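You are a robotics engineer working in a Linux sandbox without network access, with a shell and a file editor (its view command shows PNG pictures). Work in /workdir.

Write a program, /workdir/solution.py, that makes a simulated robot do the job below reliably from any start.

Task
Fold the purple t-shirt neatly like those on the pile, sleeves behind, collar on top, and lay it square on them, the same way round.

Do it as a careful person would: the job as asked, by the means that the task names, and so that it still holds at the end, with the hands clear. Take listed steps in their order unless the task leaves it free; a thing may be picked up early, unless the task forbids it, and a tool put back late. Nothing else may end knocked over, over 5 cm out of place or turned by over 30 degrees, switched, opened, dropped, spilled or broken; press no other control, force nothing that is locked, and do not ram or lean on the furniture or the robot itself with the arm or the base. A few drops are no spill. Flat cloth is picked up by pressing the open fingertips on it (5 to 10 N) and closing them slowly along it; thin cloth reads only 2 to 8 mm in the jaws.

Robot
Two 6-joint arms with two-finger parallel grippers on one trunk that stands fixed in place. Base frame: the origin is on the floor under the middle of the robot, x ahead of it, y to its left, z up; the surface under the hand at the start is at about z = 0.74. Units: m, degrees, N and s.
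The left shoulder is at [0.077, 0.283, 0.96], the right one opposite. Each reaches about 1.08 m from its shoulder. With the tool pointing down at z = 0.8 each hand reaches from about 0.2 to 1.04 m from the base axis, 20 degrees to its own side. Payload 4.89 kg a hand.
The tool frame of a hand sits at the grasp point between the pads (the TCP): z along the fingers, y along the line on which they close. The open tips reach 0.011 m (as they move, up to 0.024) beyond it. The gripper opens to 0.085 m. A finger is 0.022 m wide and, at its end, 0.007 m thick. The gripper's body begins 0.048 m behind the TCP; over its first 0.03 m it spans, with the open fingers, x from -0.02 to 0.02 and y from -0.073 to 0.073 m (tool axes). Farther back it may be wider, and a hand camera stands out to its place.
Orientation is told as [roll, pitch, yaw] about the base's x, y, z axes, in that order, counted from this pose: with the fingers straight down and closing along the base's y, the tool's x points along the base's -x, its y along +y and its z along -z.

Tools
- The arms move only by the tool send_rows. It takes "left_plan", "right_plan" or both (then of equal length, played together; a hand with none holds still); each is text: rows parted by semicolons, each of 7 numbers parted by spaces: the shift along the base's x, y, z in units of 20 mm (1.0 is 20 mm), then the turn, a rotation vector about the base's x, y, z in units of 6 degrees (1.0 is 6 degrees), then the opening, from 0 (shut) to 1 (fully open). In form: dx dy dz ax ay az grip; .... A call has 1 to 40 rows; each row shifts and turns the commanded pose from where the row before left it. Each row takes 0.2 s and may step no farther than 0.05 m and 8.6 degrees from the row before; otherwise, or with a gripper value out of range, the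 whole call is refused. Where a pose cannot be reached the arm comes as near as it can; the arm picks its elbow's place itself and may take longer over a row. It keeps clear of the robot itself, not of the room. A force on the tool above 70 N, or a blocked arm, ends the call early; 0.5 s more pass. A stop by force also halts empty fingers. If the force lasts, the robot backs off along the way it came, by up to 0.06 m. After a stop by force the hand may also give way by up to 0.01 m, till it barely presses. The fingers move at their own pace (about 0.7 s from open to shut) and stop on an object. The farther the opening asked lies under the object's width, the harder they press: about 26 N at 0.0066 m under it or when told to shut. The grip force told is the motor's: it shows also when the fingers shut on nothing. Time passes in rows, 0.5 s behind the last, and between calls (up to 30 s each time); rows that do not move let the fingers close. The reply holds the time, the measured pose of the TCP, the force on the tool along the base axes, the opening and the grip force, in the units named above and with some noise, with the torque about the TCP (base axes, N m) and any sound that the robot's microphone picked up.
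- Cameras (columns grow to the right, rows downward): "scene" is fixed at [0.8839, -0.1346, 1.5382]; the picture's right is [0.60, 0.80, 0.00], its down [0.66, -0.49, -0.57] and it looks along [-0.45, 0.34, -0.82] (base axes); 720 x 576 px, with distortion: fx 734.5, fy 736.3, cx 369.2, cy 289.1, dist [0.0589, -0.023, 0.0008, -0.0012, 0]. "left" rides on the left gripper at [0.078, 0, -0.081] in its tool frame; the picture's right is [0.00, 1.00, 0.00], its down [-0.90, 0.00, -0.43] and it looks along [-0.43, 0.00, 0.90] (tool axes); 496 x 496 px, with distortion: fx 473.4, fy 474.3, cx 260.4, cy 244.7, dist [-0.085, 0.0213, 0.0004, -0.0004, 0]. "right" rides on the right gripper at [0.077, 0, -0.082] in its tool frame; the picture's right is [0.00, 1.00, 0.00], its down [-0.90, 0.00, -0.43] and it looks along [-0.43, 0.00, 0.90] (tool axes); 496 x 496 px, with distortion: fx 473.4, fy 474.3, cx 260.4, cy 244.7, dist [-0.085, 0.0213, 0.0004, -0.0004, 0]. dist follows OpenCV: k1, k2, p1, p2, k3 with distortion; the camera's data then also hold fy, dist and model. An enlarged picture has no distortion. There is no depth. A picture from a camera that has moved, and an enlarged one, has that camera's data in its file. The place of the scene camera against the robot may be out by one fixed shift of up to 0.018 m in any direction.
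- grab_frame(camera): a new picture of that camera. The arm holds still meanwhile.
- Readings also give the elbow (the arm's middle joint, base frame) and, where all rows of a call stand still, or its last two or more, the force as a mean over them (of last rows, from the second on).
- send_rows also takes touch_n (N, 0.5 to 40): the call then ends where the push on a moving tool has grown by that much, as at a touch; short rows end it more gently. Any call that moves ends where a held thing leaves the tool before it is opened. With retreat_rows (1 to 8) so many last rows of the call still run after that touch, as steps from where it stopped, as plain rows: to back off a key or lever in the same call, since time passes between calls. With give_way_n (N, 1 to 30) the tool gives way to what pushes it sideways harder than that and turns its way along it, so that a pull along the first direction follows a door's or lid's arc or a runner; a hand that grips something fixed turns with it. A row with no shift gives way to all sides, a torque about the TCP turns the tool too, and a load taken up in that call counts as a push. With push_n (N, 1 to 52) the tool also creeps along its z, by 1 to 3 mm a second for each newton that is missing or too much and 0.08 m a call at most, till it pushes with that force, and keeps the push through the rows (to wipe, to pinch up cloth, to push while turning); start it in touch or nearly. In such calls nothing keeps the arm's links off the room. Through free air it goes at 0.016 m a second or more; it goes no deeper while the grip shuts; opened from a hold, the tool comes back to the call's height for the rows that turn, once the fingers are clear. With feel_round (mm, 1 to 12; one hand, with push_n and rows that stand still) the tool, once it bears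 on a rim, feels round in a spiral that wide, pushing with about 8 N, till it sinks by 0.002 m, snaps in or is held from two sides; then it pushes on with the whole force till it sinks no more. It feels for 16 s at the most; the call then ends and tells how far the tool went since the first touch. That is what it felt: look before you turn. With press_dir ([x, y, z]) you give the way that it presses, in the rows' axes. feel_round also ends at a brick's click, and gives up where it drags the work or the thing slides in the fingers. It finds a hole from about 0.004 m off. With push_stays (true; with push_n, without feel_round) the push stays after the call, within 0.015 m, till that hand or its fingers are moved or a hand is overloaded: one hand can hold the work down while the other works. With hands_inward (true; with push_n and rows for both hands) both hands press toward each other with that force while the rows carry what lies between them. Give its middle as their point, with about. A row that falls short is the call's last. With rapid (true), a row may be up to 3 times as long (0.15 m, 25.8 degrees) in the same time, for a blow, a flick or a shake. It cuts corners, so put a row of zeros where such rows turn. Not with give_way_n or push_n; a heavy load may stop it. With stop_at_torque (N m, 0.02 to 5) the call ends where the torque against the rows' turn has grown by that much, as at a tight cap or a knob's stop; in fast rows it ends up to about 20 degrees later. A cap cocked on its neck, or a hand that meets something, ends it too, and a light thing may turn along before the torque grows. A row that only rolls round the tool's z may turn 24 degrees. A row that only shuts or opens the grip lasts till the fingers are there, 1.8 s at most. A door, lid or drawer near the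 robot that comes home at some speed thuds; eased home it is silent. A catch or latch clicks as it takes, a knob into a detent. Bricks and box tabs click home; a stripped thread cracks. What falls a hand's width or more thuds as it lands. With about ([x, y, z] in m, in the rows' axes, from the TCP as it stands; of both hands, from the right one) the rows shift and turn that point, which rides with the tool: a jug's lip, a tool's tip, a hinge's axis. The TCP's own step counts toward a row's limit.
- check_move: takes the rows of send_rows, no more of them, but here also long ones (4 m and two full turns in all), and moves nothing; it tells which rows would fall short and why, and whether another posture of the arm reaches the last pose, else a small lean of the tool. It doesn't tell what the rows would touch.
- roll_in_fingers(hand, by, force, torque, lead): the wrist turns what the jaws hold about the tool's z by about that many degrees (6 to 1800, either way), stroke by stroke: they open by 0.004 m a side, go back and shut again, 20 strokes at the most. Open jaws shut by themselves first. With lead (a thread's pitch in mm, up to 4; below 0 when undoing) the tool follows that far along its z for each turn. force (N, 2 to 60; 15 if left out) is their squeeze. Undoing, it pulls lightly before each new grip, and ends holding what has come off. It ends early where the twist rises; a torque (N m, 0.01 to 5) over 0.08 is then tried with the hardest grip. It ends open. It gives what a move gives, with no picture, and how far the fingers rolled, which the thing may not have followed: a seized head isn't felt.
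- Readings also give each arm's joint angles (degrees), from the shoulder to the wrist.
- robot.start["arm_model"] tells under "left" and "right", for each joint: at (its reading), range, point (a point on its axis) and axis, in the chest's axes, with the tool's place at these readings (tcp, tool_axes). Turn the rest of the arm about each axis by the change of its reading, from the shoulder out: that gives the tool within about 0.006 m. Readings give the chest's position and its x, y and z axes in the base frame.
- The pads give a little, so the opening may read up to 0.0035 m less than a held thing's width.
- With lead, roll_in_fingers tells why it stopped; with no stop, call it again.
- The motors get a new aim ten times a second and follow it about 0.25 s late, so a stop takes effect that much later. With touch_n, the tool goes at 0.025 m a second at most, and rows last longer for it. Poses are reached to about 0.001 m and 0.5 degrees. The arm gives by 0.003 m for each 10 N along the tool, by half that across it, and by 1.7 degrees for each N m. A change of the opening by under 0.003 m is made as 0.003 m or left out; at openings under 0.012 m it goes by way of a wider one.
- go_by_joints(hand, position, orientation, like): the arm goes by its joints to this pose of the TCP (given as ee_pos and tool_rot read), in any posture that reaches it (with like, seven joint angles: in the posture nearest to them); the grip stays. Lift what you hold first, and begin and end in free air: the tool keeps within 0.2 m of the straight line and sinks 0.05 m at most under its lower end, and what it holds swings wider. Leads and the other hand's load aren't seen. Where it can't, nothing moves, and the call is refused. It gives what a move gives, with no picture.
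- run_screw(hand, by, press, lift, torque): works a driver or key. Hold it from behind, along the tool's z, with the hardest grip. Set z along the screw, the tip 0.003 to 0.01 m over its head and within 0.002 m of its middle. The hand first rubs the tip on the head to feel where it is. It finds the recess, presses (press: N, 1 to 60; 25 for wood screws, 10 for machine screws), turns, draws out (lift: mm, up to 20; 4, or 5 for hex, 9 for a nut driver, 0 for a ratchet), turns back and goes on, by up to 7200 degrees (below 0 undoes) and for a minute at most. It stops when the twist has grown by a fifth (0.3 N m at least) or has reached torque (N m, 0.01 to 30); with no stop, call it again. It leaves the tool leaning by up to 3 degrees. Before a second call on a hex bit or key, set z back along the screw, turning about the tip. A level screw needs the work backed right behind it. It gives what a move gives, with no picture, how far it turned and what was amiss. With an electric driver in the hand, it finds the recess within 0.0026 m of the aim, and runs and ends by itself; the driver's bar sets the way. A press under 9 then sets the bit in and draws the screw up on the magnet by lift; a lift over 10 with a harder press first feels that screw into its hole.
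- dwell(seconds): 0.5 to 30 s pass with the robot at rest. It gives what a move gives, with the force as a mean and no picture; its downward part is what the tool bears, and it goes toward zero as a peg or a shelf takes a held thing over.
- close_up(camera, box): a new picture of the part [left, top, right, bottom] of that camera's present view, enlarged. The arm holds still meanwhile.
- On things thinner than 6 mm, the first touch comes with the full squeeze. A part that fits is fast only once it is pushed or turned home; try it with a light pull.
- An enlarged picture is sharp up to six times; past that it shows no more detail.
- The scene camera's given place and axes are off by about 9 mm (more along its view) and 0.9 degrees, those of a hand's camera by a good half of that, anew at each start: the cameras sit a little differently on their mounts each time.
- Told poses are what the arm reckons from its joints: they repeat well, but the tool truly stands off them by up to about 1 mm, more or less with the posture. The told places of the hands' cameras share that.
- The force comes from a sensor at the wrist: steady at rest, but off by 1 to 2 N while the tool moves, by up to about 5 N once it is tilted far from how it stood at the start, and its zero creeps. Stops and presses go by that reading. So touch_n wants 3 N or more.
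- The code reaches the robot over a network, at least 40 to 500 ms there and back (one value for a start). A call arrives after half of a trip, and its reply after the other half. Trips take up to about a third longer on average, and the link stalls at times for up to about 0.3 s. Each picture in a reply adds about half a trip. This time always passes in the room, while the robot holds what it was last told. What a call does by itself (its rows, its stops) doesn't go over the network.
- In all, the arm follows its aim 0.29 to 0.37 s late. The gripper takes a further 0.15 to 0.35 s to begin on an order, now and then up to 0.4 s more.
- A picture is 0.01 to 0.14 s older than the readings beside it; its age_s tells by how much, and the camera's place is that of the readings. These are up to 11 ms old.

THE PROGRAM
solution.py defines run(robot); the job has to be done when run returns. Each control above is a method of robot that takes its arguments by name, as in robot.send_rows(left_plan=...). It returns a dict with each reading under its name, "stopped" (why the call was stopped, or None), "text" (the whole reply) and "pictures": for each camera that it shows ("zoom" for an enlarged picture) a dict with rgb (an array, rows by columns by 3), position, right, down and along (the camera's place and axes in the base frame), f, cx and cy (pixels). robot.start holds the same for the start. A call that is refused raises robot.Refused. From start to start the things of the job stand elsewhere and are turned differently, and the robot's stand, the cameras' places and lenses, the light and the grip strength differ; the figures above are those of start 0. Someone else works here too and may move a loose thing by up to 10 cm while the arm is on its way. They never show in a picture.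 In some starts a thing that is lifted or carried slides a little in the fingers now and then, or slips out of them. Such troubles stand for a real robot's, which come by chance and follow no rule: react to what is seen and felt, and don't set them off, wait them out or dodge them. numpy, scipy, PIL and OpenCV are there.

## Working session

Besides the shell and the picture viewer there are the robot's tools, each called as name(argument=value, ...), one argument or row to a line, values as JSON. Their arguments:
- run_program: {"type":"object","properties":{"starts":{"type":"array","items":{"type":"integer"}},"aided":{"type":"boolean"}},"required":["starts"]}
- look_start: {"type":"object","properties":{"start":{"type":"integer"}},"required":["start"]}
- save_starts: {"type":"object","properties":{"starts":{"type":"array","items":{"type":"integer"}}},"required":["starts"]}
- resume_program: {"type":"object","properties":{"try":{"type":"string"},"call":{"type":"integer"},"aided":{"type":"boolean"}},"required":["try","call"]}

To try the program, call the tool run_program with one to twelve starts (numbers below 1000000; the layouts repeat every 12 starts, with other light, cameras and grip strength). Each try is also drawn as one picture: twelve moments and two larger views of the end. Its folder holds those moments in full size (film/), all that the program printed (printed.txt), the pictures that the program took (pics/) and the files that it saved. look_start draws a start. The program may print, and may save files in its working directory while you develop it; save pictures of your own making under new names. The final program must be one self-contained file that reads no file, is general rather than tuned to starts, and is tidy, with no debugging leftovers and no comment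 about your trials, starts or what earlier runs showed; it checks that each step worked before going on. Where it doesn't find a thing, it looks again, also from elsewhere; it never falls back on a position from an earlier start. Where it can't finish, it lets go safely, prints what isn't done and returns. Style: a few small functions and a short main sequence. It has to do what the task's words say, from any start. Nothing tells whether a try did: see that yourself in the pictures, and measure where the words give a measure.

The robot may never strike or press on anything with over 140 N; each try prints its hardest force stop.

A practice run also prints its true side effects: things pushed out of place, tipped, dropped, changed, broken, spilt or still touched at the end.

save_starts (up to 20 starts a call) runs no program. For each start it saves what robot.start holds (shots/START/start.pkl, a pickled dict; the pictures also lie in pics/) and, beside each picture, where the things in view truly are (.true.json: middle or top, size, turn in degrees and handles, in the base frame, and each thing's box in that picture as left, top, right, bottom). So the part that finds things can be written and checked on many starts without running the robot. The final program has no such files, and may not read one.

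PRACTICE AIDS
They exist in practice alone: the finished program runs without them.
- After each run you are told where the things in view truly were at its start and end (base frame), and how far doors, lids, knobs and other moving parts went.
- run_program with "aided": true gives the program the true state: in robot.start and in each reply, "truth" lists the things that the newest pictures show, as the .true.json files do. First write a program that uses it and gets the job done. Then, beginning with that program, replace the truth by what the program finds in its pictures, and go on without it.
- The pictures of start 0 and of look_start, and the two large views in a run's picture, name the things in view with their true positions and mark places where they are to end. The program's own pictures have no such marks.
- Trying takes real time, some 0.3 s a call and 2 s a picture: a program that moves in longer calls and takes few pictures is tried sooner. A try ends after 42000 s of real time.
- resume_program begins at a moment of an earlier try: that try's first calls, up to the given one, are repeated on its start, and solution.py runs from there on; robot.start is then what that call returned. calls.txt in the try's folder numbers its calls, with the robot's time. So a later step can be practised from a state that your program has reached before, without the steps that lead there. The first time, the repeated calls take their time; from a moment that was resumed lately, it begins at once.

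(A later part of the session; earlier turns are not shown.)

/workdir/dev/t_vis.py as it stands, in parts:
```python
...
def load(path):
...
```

View /tmp/a.png

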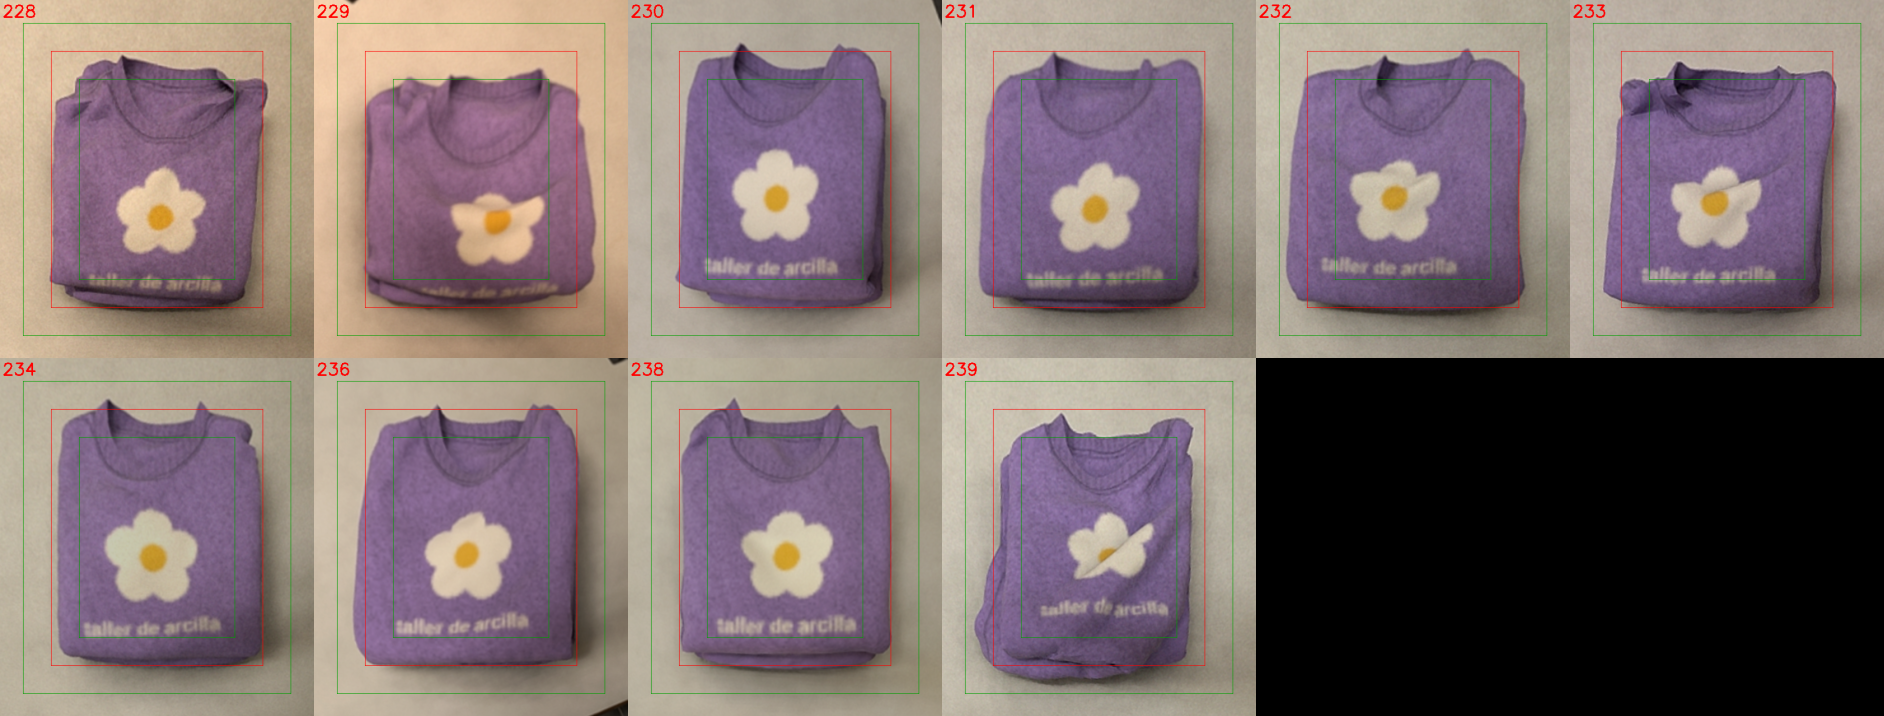

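```bash
cd /workdir/dev; ls ../runs/022_start239 | grep "^v.*png" | tr '\n' ' '; python3 show.py 022 spread1,flat,side1,side-1,hem 228,229,233,239,235 520 0.7
```

```text
v002_init_left.png v004_init_right.png v006_init_left.png v008_init_left.png v010_init_left.png v012_init_left.png v014_init_left.png v016_init_left.png v018_init_right.png v020_init_right.png v022_init_right.png v024_init_right.png v026_init_right.png v028_init_right.png v030_init_right.png v032_init_right.png v034_init_left.png v036_init_right.png v038_table_left.png v049_spread0_left.png v060_spread1_left.png v069_side1_left.png v078_side-1_left.png v086_hem_left.png v088_hem_right.png v094_lift_left.png v095_lift_right.png v097_over_left.png v098_over_right.png v103_done_right.png v105_done_right.png v107_done_right.png 
```

View /tmp/a.png

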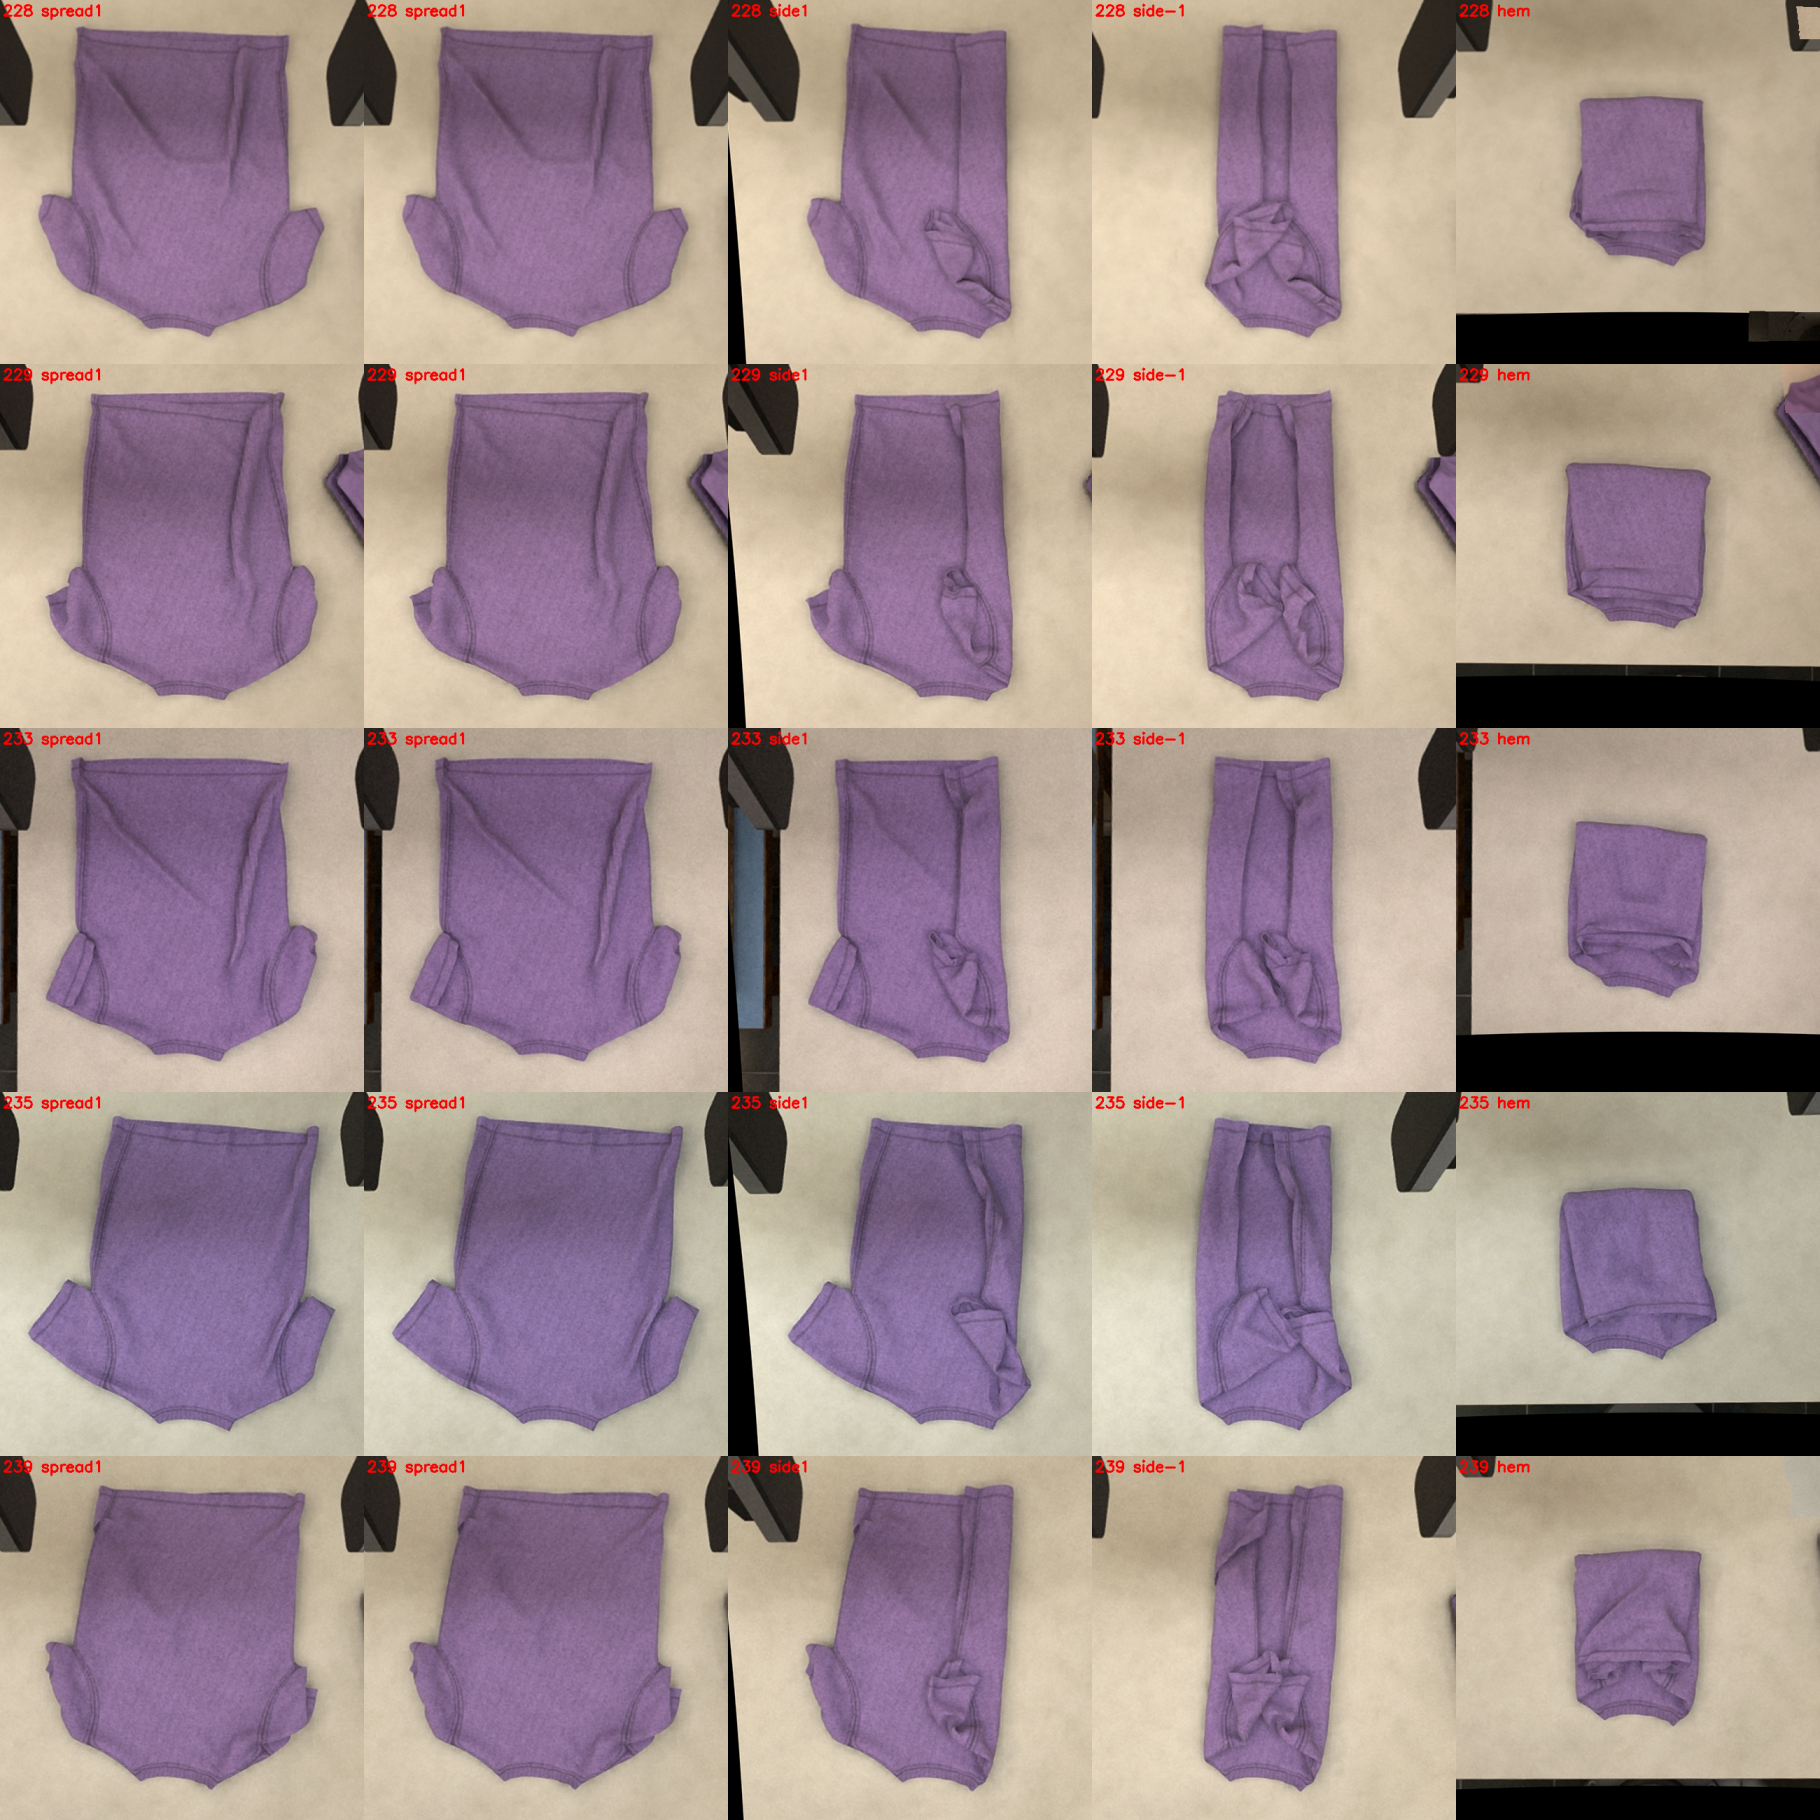

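```bash
cd /workdir/dev; python3 - <<'EOF'
import glob,cv2,numpy as np
ims=[]
for k in (228,229,230,231,232,233,234,236,238,239):
    f=sorted(glob.glob(f'/workdir/runs/022_start{k}/v*_*.png'))[-1]
    im=cv2.imread(f)[60:460,48:448].copy(); cv2.putText(im,str(k),(4,24),0,0.8,(0,0,255),2); ims.append(im)
cv2.imwrite('/tmp/a.png',np.vstack([np.hstack(ims[:5]),np.hstack(ims[5:])]))
ims=[]
for k in (228,229,233,239,238):
    fs=sorted(glob.glob(f'/workdir/runs/022_start{k}/v*_lift_*.png')+glob.glob(f'/workdir/runs/022_start{k}/v*_over_*.png'))
    row=[cv2.resize(cv2.imread(f),(372,372)) for f in fs[:4]]
    cv2.putText(row[0],str(k),(4,24),0,0.8,(0,0,255),2); ims.append(np.hstack(row))
cv2.imwrite('/tmp/b.png',np.vstack(ims))
EOF
```

```text
(no output)
```

View /tmp/a.png

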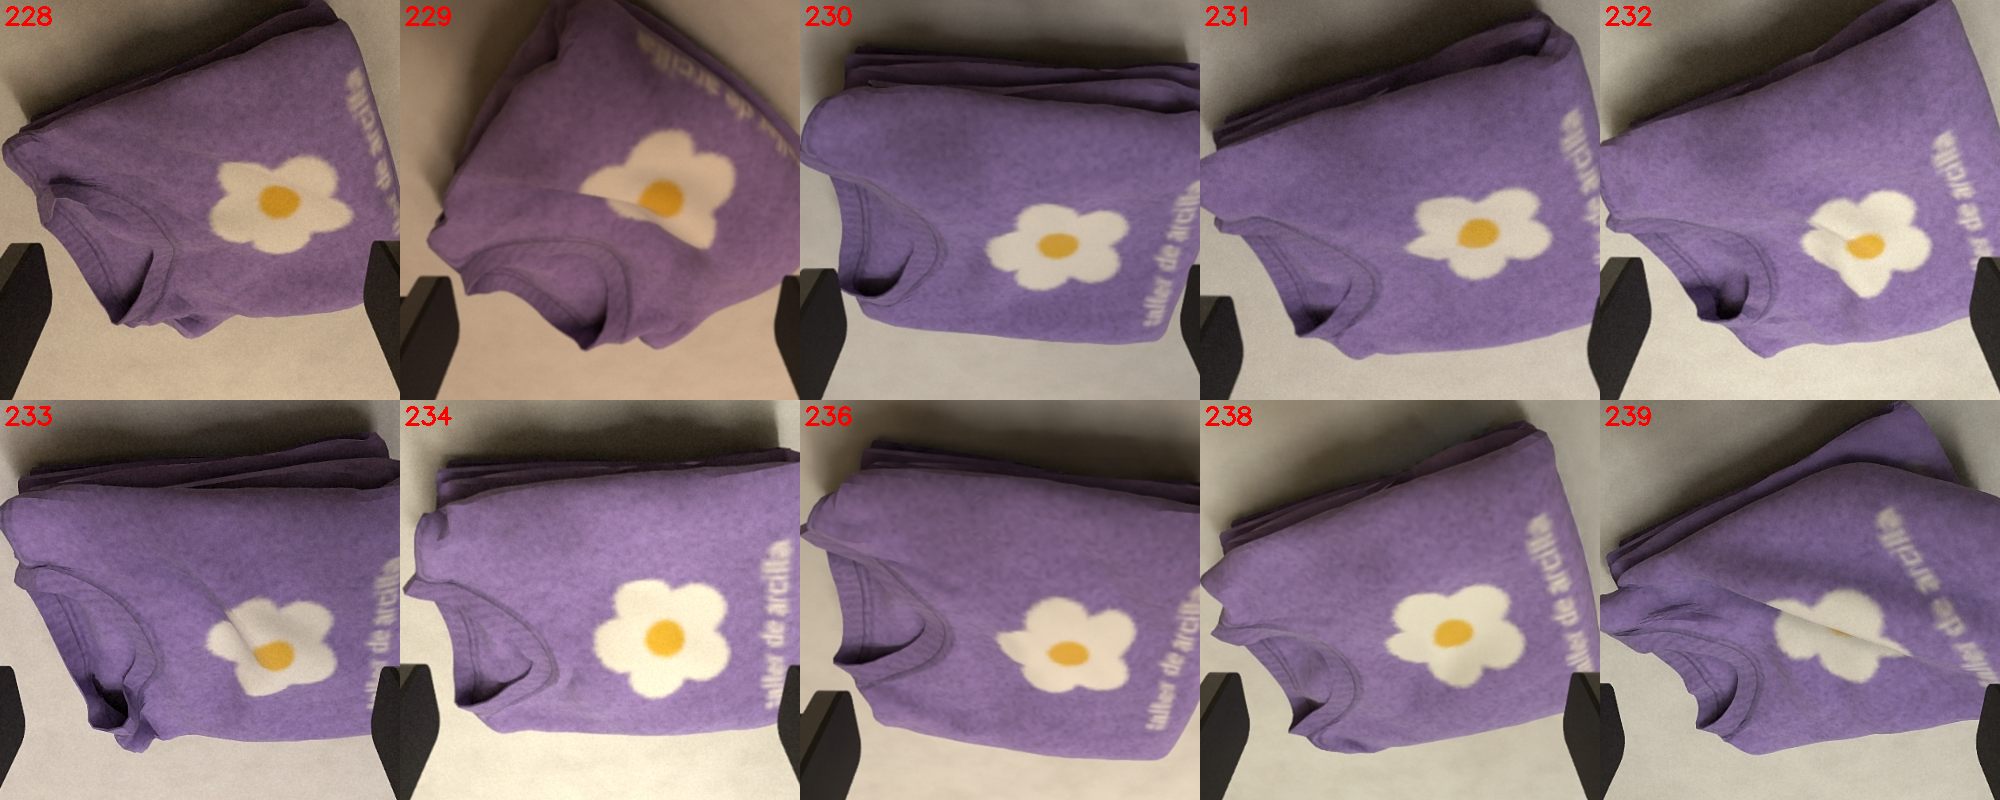

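View /tmp/b.png

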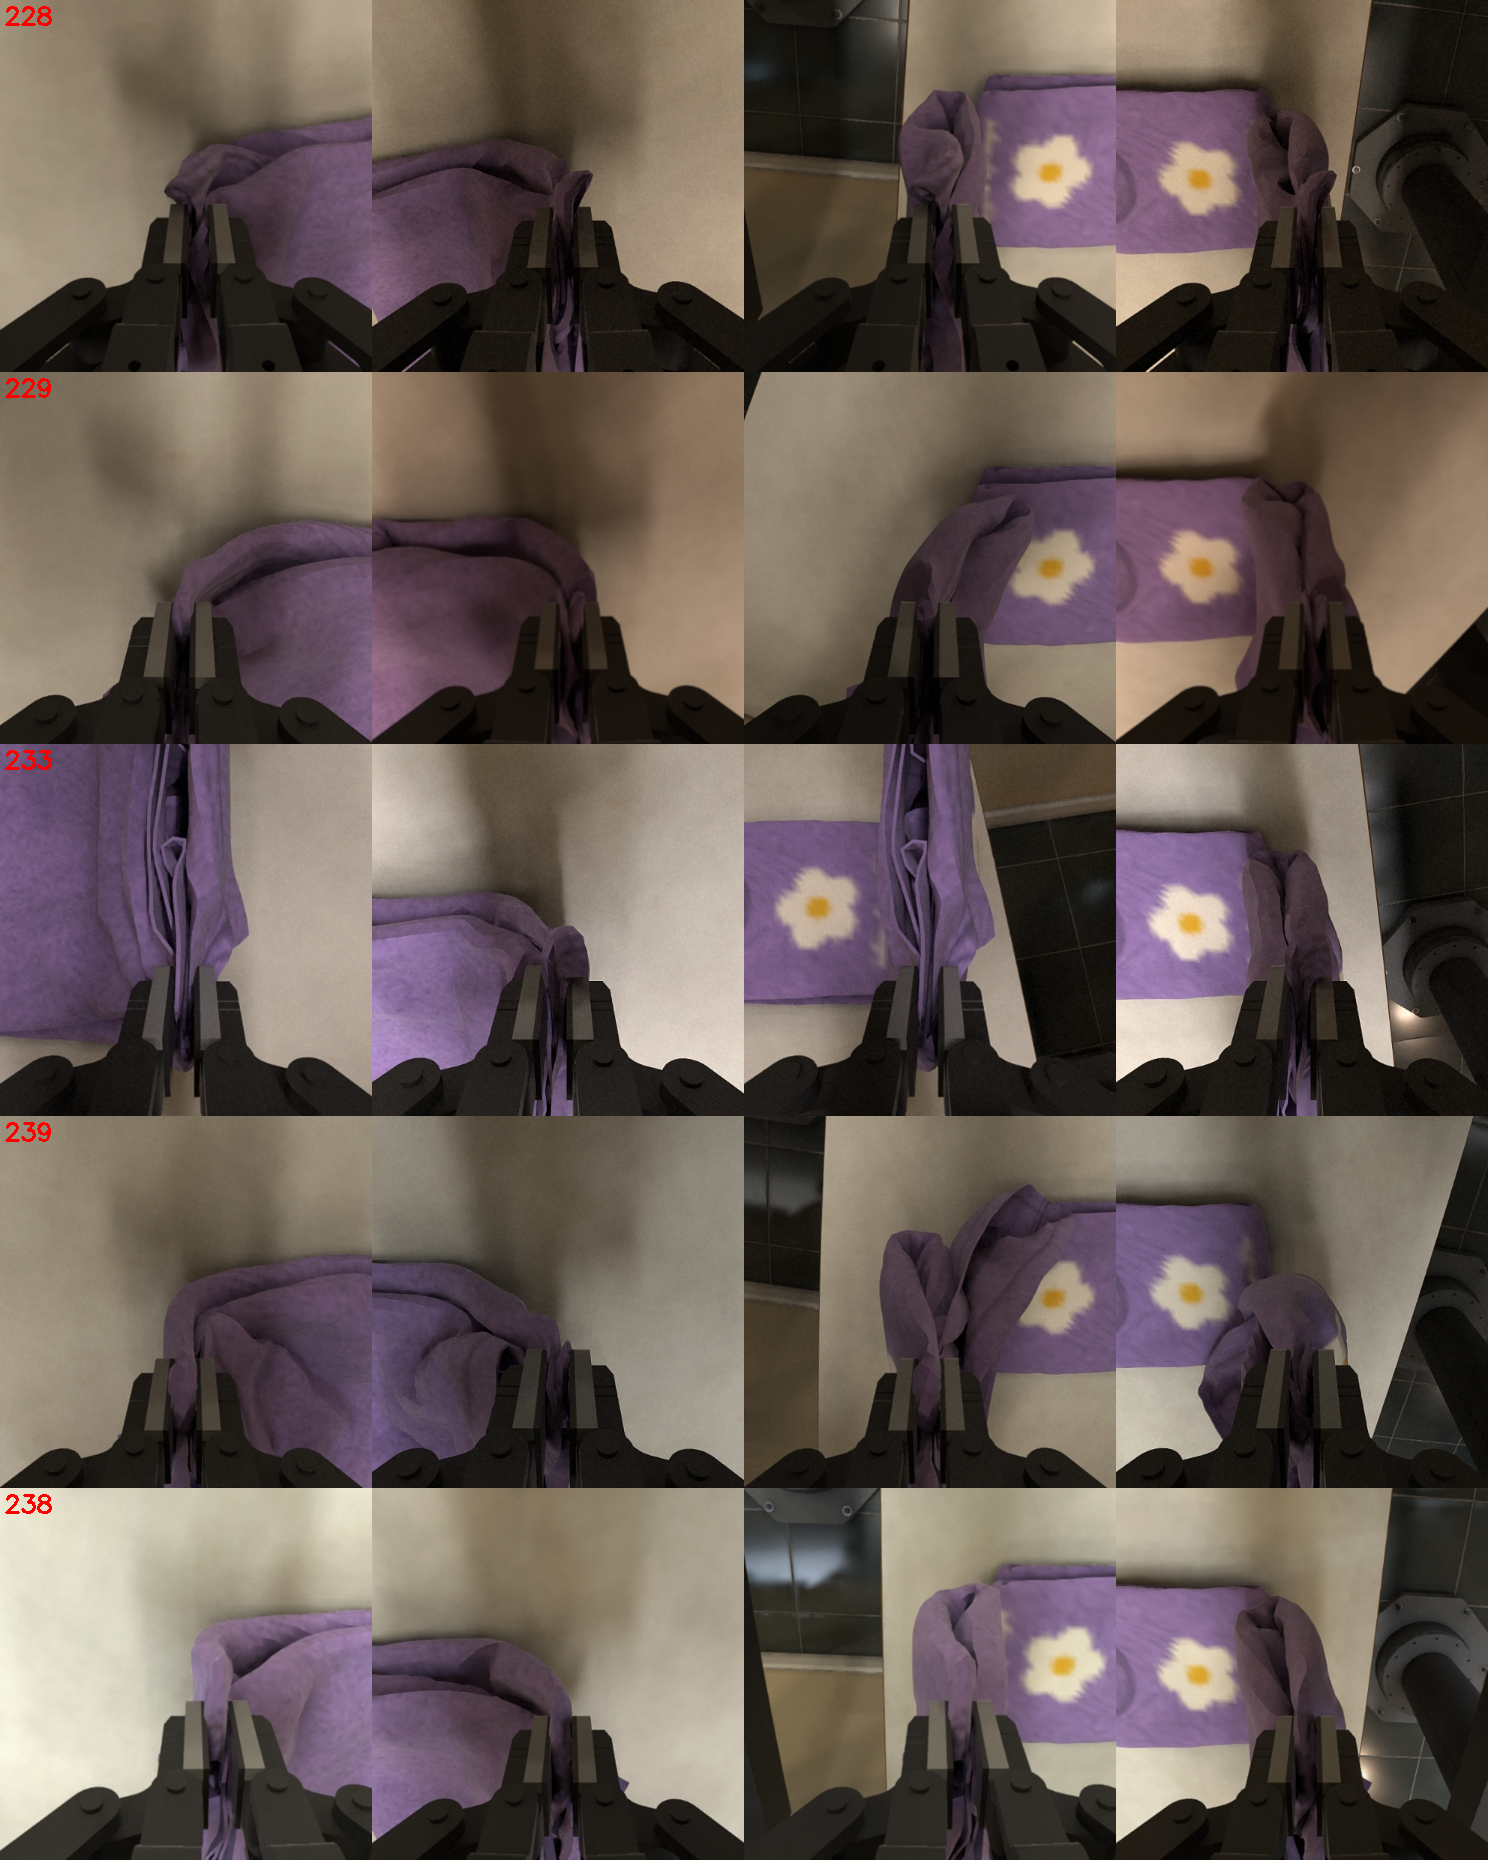

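```bash
cd /workdir/dev; python3 show.py 022 side-1,hem 228,229,230,231,232,233,234,236,238,239 330 1.0 6
```

```text
(no output)
```

View /tmp/a.png

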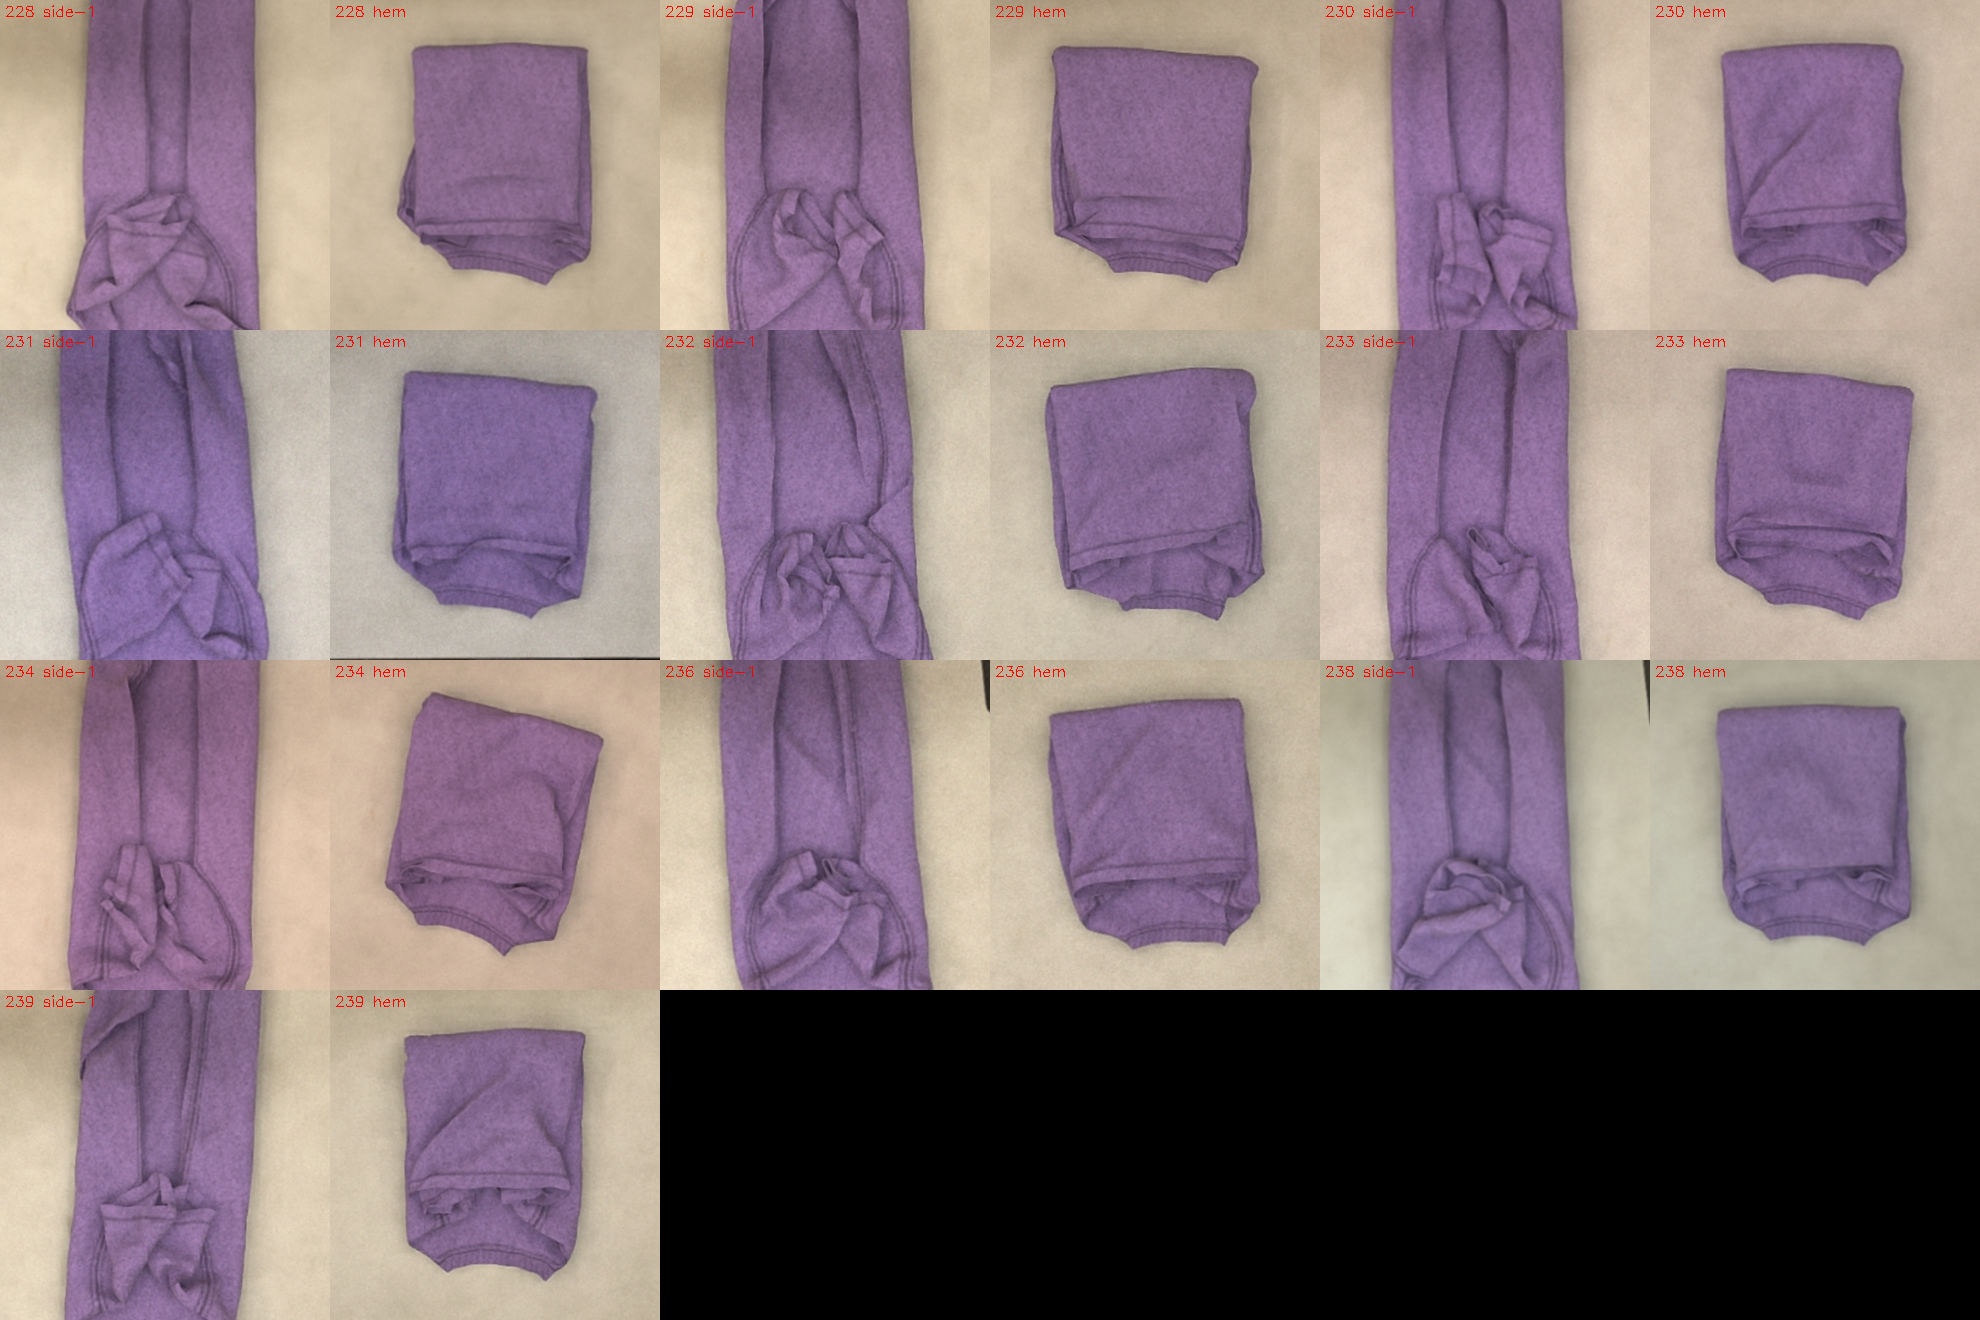

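```bash
cd /workdir/runs; for k in 229 233 228 238; do echo "== $k"; awk '/## stack/{p=1} p' 022_start$k/log.txt | grep -v "^\[[0-9]* v" | cut -c1-330 | head -14; done; python3 - <<'EOF'
import json,glob
f=sorted(glob.glob('/workdir/runs/022_start238/v*_done_right.json'))[-1]
for t in json.load(open(f))['truth']: print({k:v for k,v in t.items() if k!='box'})
EOF
```

```text
== 229
## stack (26, 0) {'left': Grasp(pose=([ 0.564 , 0.242, 0.754, -92.731, 25.970, -1.239 , 0.785]), sweep=([ 0.025, -0.001, -0.014])), 'right': Grasp(pose=([ 5.428e-01, 8.599e-02, 7.580e-01, 8.726e+01, 2.597e+01, -1.239e+00, 9.686e-01]), sweep=([ 0.032 , -0.001, -0.018]))}
[91 send12 t=204.8 real=2581] l: [0.554, 0.242, 0.837] [26, 0, -93] F=[-0.3, -0.3, -0.2] w=0.0672 r: [0.532, 0.086, 0.839] [-26, 0, 88] F=[0.4, -1.8, 0.6] w=0.0853 
[92 send2 t=206.2 real=2585] l: [0.554, 0.243, 0.783] [26, 0, -93] F=[-0.4, -0.4, 0.1] w=0.0672 r: [0.532, 0.087, 0.787] [-26, 0, 88] F=[0.7, -2.5, 0.3] w=0.0853 
[93 send33 t=213.8 real=2831] l: [0.582, 0.241, 0.765] [26, 0, -92] F=[-2.5, 0.4, 11.7] w=0.006 r: [0.568, 0.086, 0.766] [-26, 0, 88] F=[-1.6, -0.6, 12.5] w=0.0084 
[94 send4 t=216.2 real=2938] l: [0.637, 0.239, 0.829] [0, 0, -93] F=[0.2, -0.7, -0.4] w=0.0048 r: [0.624, 0.081, 0.832] [1, 0, 87] F=[0.5, -1.2, 0.0] w=0.0069 
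## lift
## layers left 0 4.8
## layers right 0 6.899
[97 send15 t=222.1 real=3165] l: [0.621, -0.173, 0.99] [0, 0, -59] F=[0.3, 0.4, -0.6] w=0.0048 r: [0.702, -0.308, 0.997] [0, 0, 121] F=[0.4, -1.1, 0.3] w=0.0069 
## over
[100 send14 t=227.8 real=3350] l: [0.765, -0.088, 0.828] [0, 0, -59] F=[0.0, -0.5, 0.0] w=0.0048 r: [0.851, -0.219, 0.828] [0, 0, 121] F=[-0.3, -1.1, 1.1] w=0.0076 
[101 send8 t=230.3 real=3405] l: [0.834, -0.046, 0.867] [1, -1, -59] F=[-0.2, -0.1, -0.2] w=0.026 r: [0.921, -0.178, 0.867] [0, 0, 121] F=[0.7, -1.3, -0.1] w=0.0252 
[102 send3 t=231.9 real=3411] l: [0.832, -0.044, 0.988] [3, -6, -59] F=[0.1, -0.7, -1.0] w=0.026 r: [0.919, -0.179, 0.988] [-5, 1, 121] F=[0.3, -1.7, -0.2] w=0.0252 
## done
== 233
## stack (26, 0) {'left': Grasp(pose=([ 0.455, 0.091, 0.761, 85.552, 23.129, -37.905, 0.791]), sweep=([ 0.026, -0.002, -0.014])), 'right': Grasp(pose=([ 4.324e-01, -5.636e-02, 7.580e-01, 8.555e+01, 2.592e+01, -2.016e+00, 9.686e-01]), sweep=([ 0.032, -0.002, -0.018]))}
[92 send14 t=188.3 real=2328] l: [0.446, 0.106, 0.839] [-30, 34, 76] F=[0.3, -1.1, 2.2] w=0.0687 r: [0.421, -0.056, 0.84] [-26, 0, 86] F=[-1.7, 0.9, 0.8] w=0.0853 
[93 send2 t=189.5 real=2331] l: [0.446, 0.105, 0.786] [-30, 35, 76] F=[0.7, -1.0, 2.2] w=0.0687 r: [0.422, -0.056, 0.788] [-26, 0, 86] F=[-2.0, 1.1, 0.9] w=0.0853 
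[94 send33 t=196.9 real=2536] l: [0.474, 0.097, 0.767] [-31, 35, 76] F=[-1.6, -6.1, 21.3] w=0.0076 r: [0.457, -0.058, 0.766] [-27, 0, 86] F=[-2.7, 1.7, 12.5] w=0.0076 
[95 send4 t=198.5 real=2603] l: [0.533, 0.101, 0.83] [1, 36, 86] F=[-0.1, -2.4, 1.2] w=0.0064 r: [0.516, -0.064, 0.839] [0, 0, 85] F=[-0.4, 1.9, -0.7] w=0.0069 
## lift
## layers left 55 6.4
## layers right 0 6.899
[98 send19 t=204.6 real=3058] l: [0.386, -0.483, 0.996] [0, 36, 79] F=[-0.5, -2.3, 0.7] w=0.0064 r: [0.356, -0.643, 1.005] [0, 0, 80] F=[-0.6, 1.2, -0.9] w=0.0069 
## over
[101 send14 t=208.8 real=3407] l: [0.56, -0.511, 0.818] [-24, 55, 67] F=[-1.4, -3.2, 3.5] w=0.0064 r: [0.538, -0.678, 0.828] [0, 0, 79] F=[-0.6, 1.7, 0.1] w=0.0069 
[102 send12 t=212.9 real=3471] l: [0.612, -0.482, 0.855] [-33, 59, 60] F=[0.1, -2.7, 1.6] w=0.0256 r: [0.617, -0.695, 0.868] [0, 0, 79] F=[-0.8, 0.7, 0.0] w=0.0256 
[103 send3 t=214.2 real=3473] l: [0.613, -0.483, 0.974] [-33, 59, 60] F=[0.1, -2.2, 0.9] w=0.0256 r: [0.617, -0.695, 0.988] [0, 0, 79] F=[-0.4, 0.2, -1.0] w=0.0256 
## done
== 228
## stack (26, 0) {'left': Grasp(pose=([ 0.481, 0.169, 0.754, -93.165, 25.960, -1.435, 0.787]), sweep=([ 0.026, -0.001, -0.014])), 'right': Grasp(pose=([ 4.628e-01, 2.391e-02, 7.580e-01, 8.683e+01, 2.596e+01, -1.435e+00, 9.686e-01]), sweep=([ 0.032, -0.001, -0.018]))}
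[88 send13 t=176.1 real=2431] l: [0.47, 0.17, 0.836] [26, 0, -93] F=[-0.9, 1.0, -0.5] w=0.0673 r: [0.453, 0.025, 0.839] [-26, 0, 87] F=[-0.6, -0.5, 1.1] w=0.0853 
[89 send2 t=177.2 real=2433] l: [0.471, 0.17, 0.784] [26, 0, -93] F=[-0.7, 1.0, -0.2] w=0.0673 r: [0.452, 0.024, 0.786] [-26, 0, 87] F=[-0.4, -0.6, 0.9] w=0.0853 
[90 send33 t=184.5 real=2665] l: [0.498, 0.169, 0.768] [27, 0, -92] F=[-1.2, 0.7, 12.7] w=0.0083 r: [0.487, 0.024, 0.767] [-26, 0, 87] F=[-3.0, -1.0, 13.4] w=0.0072 
[91 send4 t=186.0 real=2735] l: [0.556, 0.166, 0.833] [-1, 0, -93] F=[0.2, -0.5, -0.3] w=0.0072 r: [0.546, 0.019, 0.836] [0, 0, 87] F=[-0.2, 0.1, -0.4] w=0.0065 
## lift
## layers left 0 7.2
## layers right 0 6.5
[94 send15 t=190.8 real=2936] l: [0.382, -0.229, 1.0] [0, 0, -84] F=[0.3, -0.1, -0.3] w=0.0072 r: [0.395, -0.375, 1.002] [0, 0, 95] F=[-0.3, 0.2, 0.2] w=0.0065 
## over
[97 send14 t=195.2 real=3158] l: [0.558, -0.213, 0.828] [0, 0, -84] F=[-0.1, 0.0, 1.6] w=0.0072 r: [0.575, -0.358, 0.83] [0, 0, 95] F=[-1.1, -0.1, 1.5] w=0.0065 
[98 send8 t=198.4 real=3234] l: [0.638, -0.205, 0.869] [0, 0, -84] F=[0.6, -0.1, -0.2] w=0.0252 r: [0.656, -0.35, 0.868] [0, 0, 95] F=[0.0, 0.4, -0.1] w=0.0256 
[99 send3 t=199.6 real=3237] l: [0.638, -0.205, 0.988] [0, 0, -84] F=[0.1, -0.2, -0.3] w=0.0252 r: [0.655, -0.35, 0.988] [0, 0, 95] F=[-0.3, -0.3, -0.4] w=0.0256 
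## done
== 238
## stack (26, 0) {'left': Grasp(pose=([ 0.458, 0.127, 0.757, -88.675 , 25.993, 0.600, 0.922]), sweep=([ 0.031, 0.000 , -0.017])), 'right': Grasp(pose=([ 4.559e-01, -1.797e-02, 7.580e-01, 9.132e+01, 2.599e+01, 6.009e-01, 9.686e-01]), sweep=([ 0.032, 0.000, -0.018]))}
[90 send13 t=172.4 real=2361] l: [0.447, 0.128, 0.839] [26, 0, -88] F=[0.3, 0.5, 0.3] w=0.0792 r: [0.446, -0.019, 0.839] [-26, 0, 91] F=[-0.8, -0.6, -0.3] w=0.0852 
[91 send2 t=173.5 real=2364] l: [0.447, 0.129, 0.786] [26, 0, -89] F=[0.9, 0.5, 0.2] w=0.0792 r: [0.445, -0.019, 0.787] [-26, 0, 91] F=[0.0, -0.5, -0.2] w=0.0852 
[92 send33 t=180.8 real=2567] l: [0.481, 0.128, 0.767] [26, -1, -88] F=[-0.7, -0.3, 13.6] w=0.008 r: [0.48, -0.016, 0.766] [-26, 0, 92] F=[-4.0, -0.1, 11.1] w=0.0072 
[93 send4 t=182.3 real=2637] l: [0.539, 0.13, 0.835] [0, 0, -89] F=[-0.9, -1.4, -0.3] w=0.0072 r: [0.54, -0.017, 0.838] [0, 0, 92] F=[0.0, 1.4, -0.3] w=0.0072 
## lift
## layers left 0 7.2
## layers right 0 7.2
[96 send15 t=187.3 real=2824] l: [0.358, -0.232, 1.001] [0, 0, -87] F=[-1.4, -0.5, -0.9] w=0.0072 r: [0.364, -0.378, 1.003] [0, 0, 93] F=[0.3, 1.4, -0.4] w=0.0072 
## over
[99 send14 t=192.0 real=3032] l: [0.536, -0.225, 0.827] [0, 0, -87] F=[-0.8, -1.0, 0.9] w=0.0076 r: [0.547, -0.37, 0.828] [0, 0, 93] F=[-0.9, 0.9, 1.0] w=0.0072 
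[100 send8 t=194.5 real=3131] l: [0.617, -0.22, 0.868] [0, 0, -87] F=[-0.5, -0.9, -0.9] w=0.0256 r: [0.628, -0.365, 0.868] [0, 0, 93] F=[0.0, 0.9, -0.2] w=0.0252 
[101 send3 t=195.8 real=3135] l: [0.617, -0.22, 0.987] [0, 0, -87] F=[-0.7, -0.4, -0.6] w=0.0256 r: [0.628, -0.366, 0.988] [0, 0, 93] F=[0.1, -0.2, -0.7] w=0.0252 
## done
{'name': 'purple t-shirt', 'centre': [0.495, -0.296, 0.797], 'corners': [[0.399, -0.208, 0.79], [0.408, -0.391, 0.8], [0.609, -0.373, 0.797], [0.59, -0.207, 0.8]], 'top_z': 0.82, 'own_corners': [[0.582, -0.28, 0.796], [0.55, -0.306, 0.789], [0.488, -0.315, 0.796], [0.482, -0.298, 0.79]], 'lies_open': 0.27, 'neck': [0.618, -0.286, 0.783]}
{'name': 'folded purple t-shirt', 'centre': [0.507, -0.298, 0.771], 'size': [0.189, 0.229, 0.021], 'yaw': -87.0, 'tilt': 0, 'foot_top_z': [0.761, 0.782]}
{'name': 'folded purple t-shirt', 'centre': [0.518, -0.292, 0.75], 'size': [0.189, 0.229, 0.021], 'yaw': -90.0, 'tilt': 0, 'foot_top_z': [0.738, 0.762]}
```

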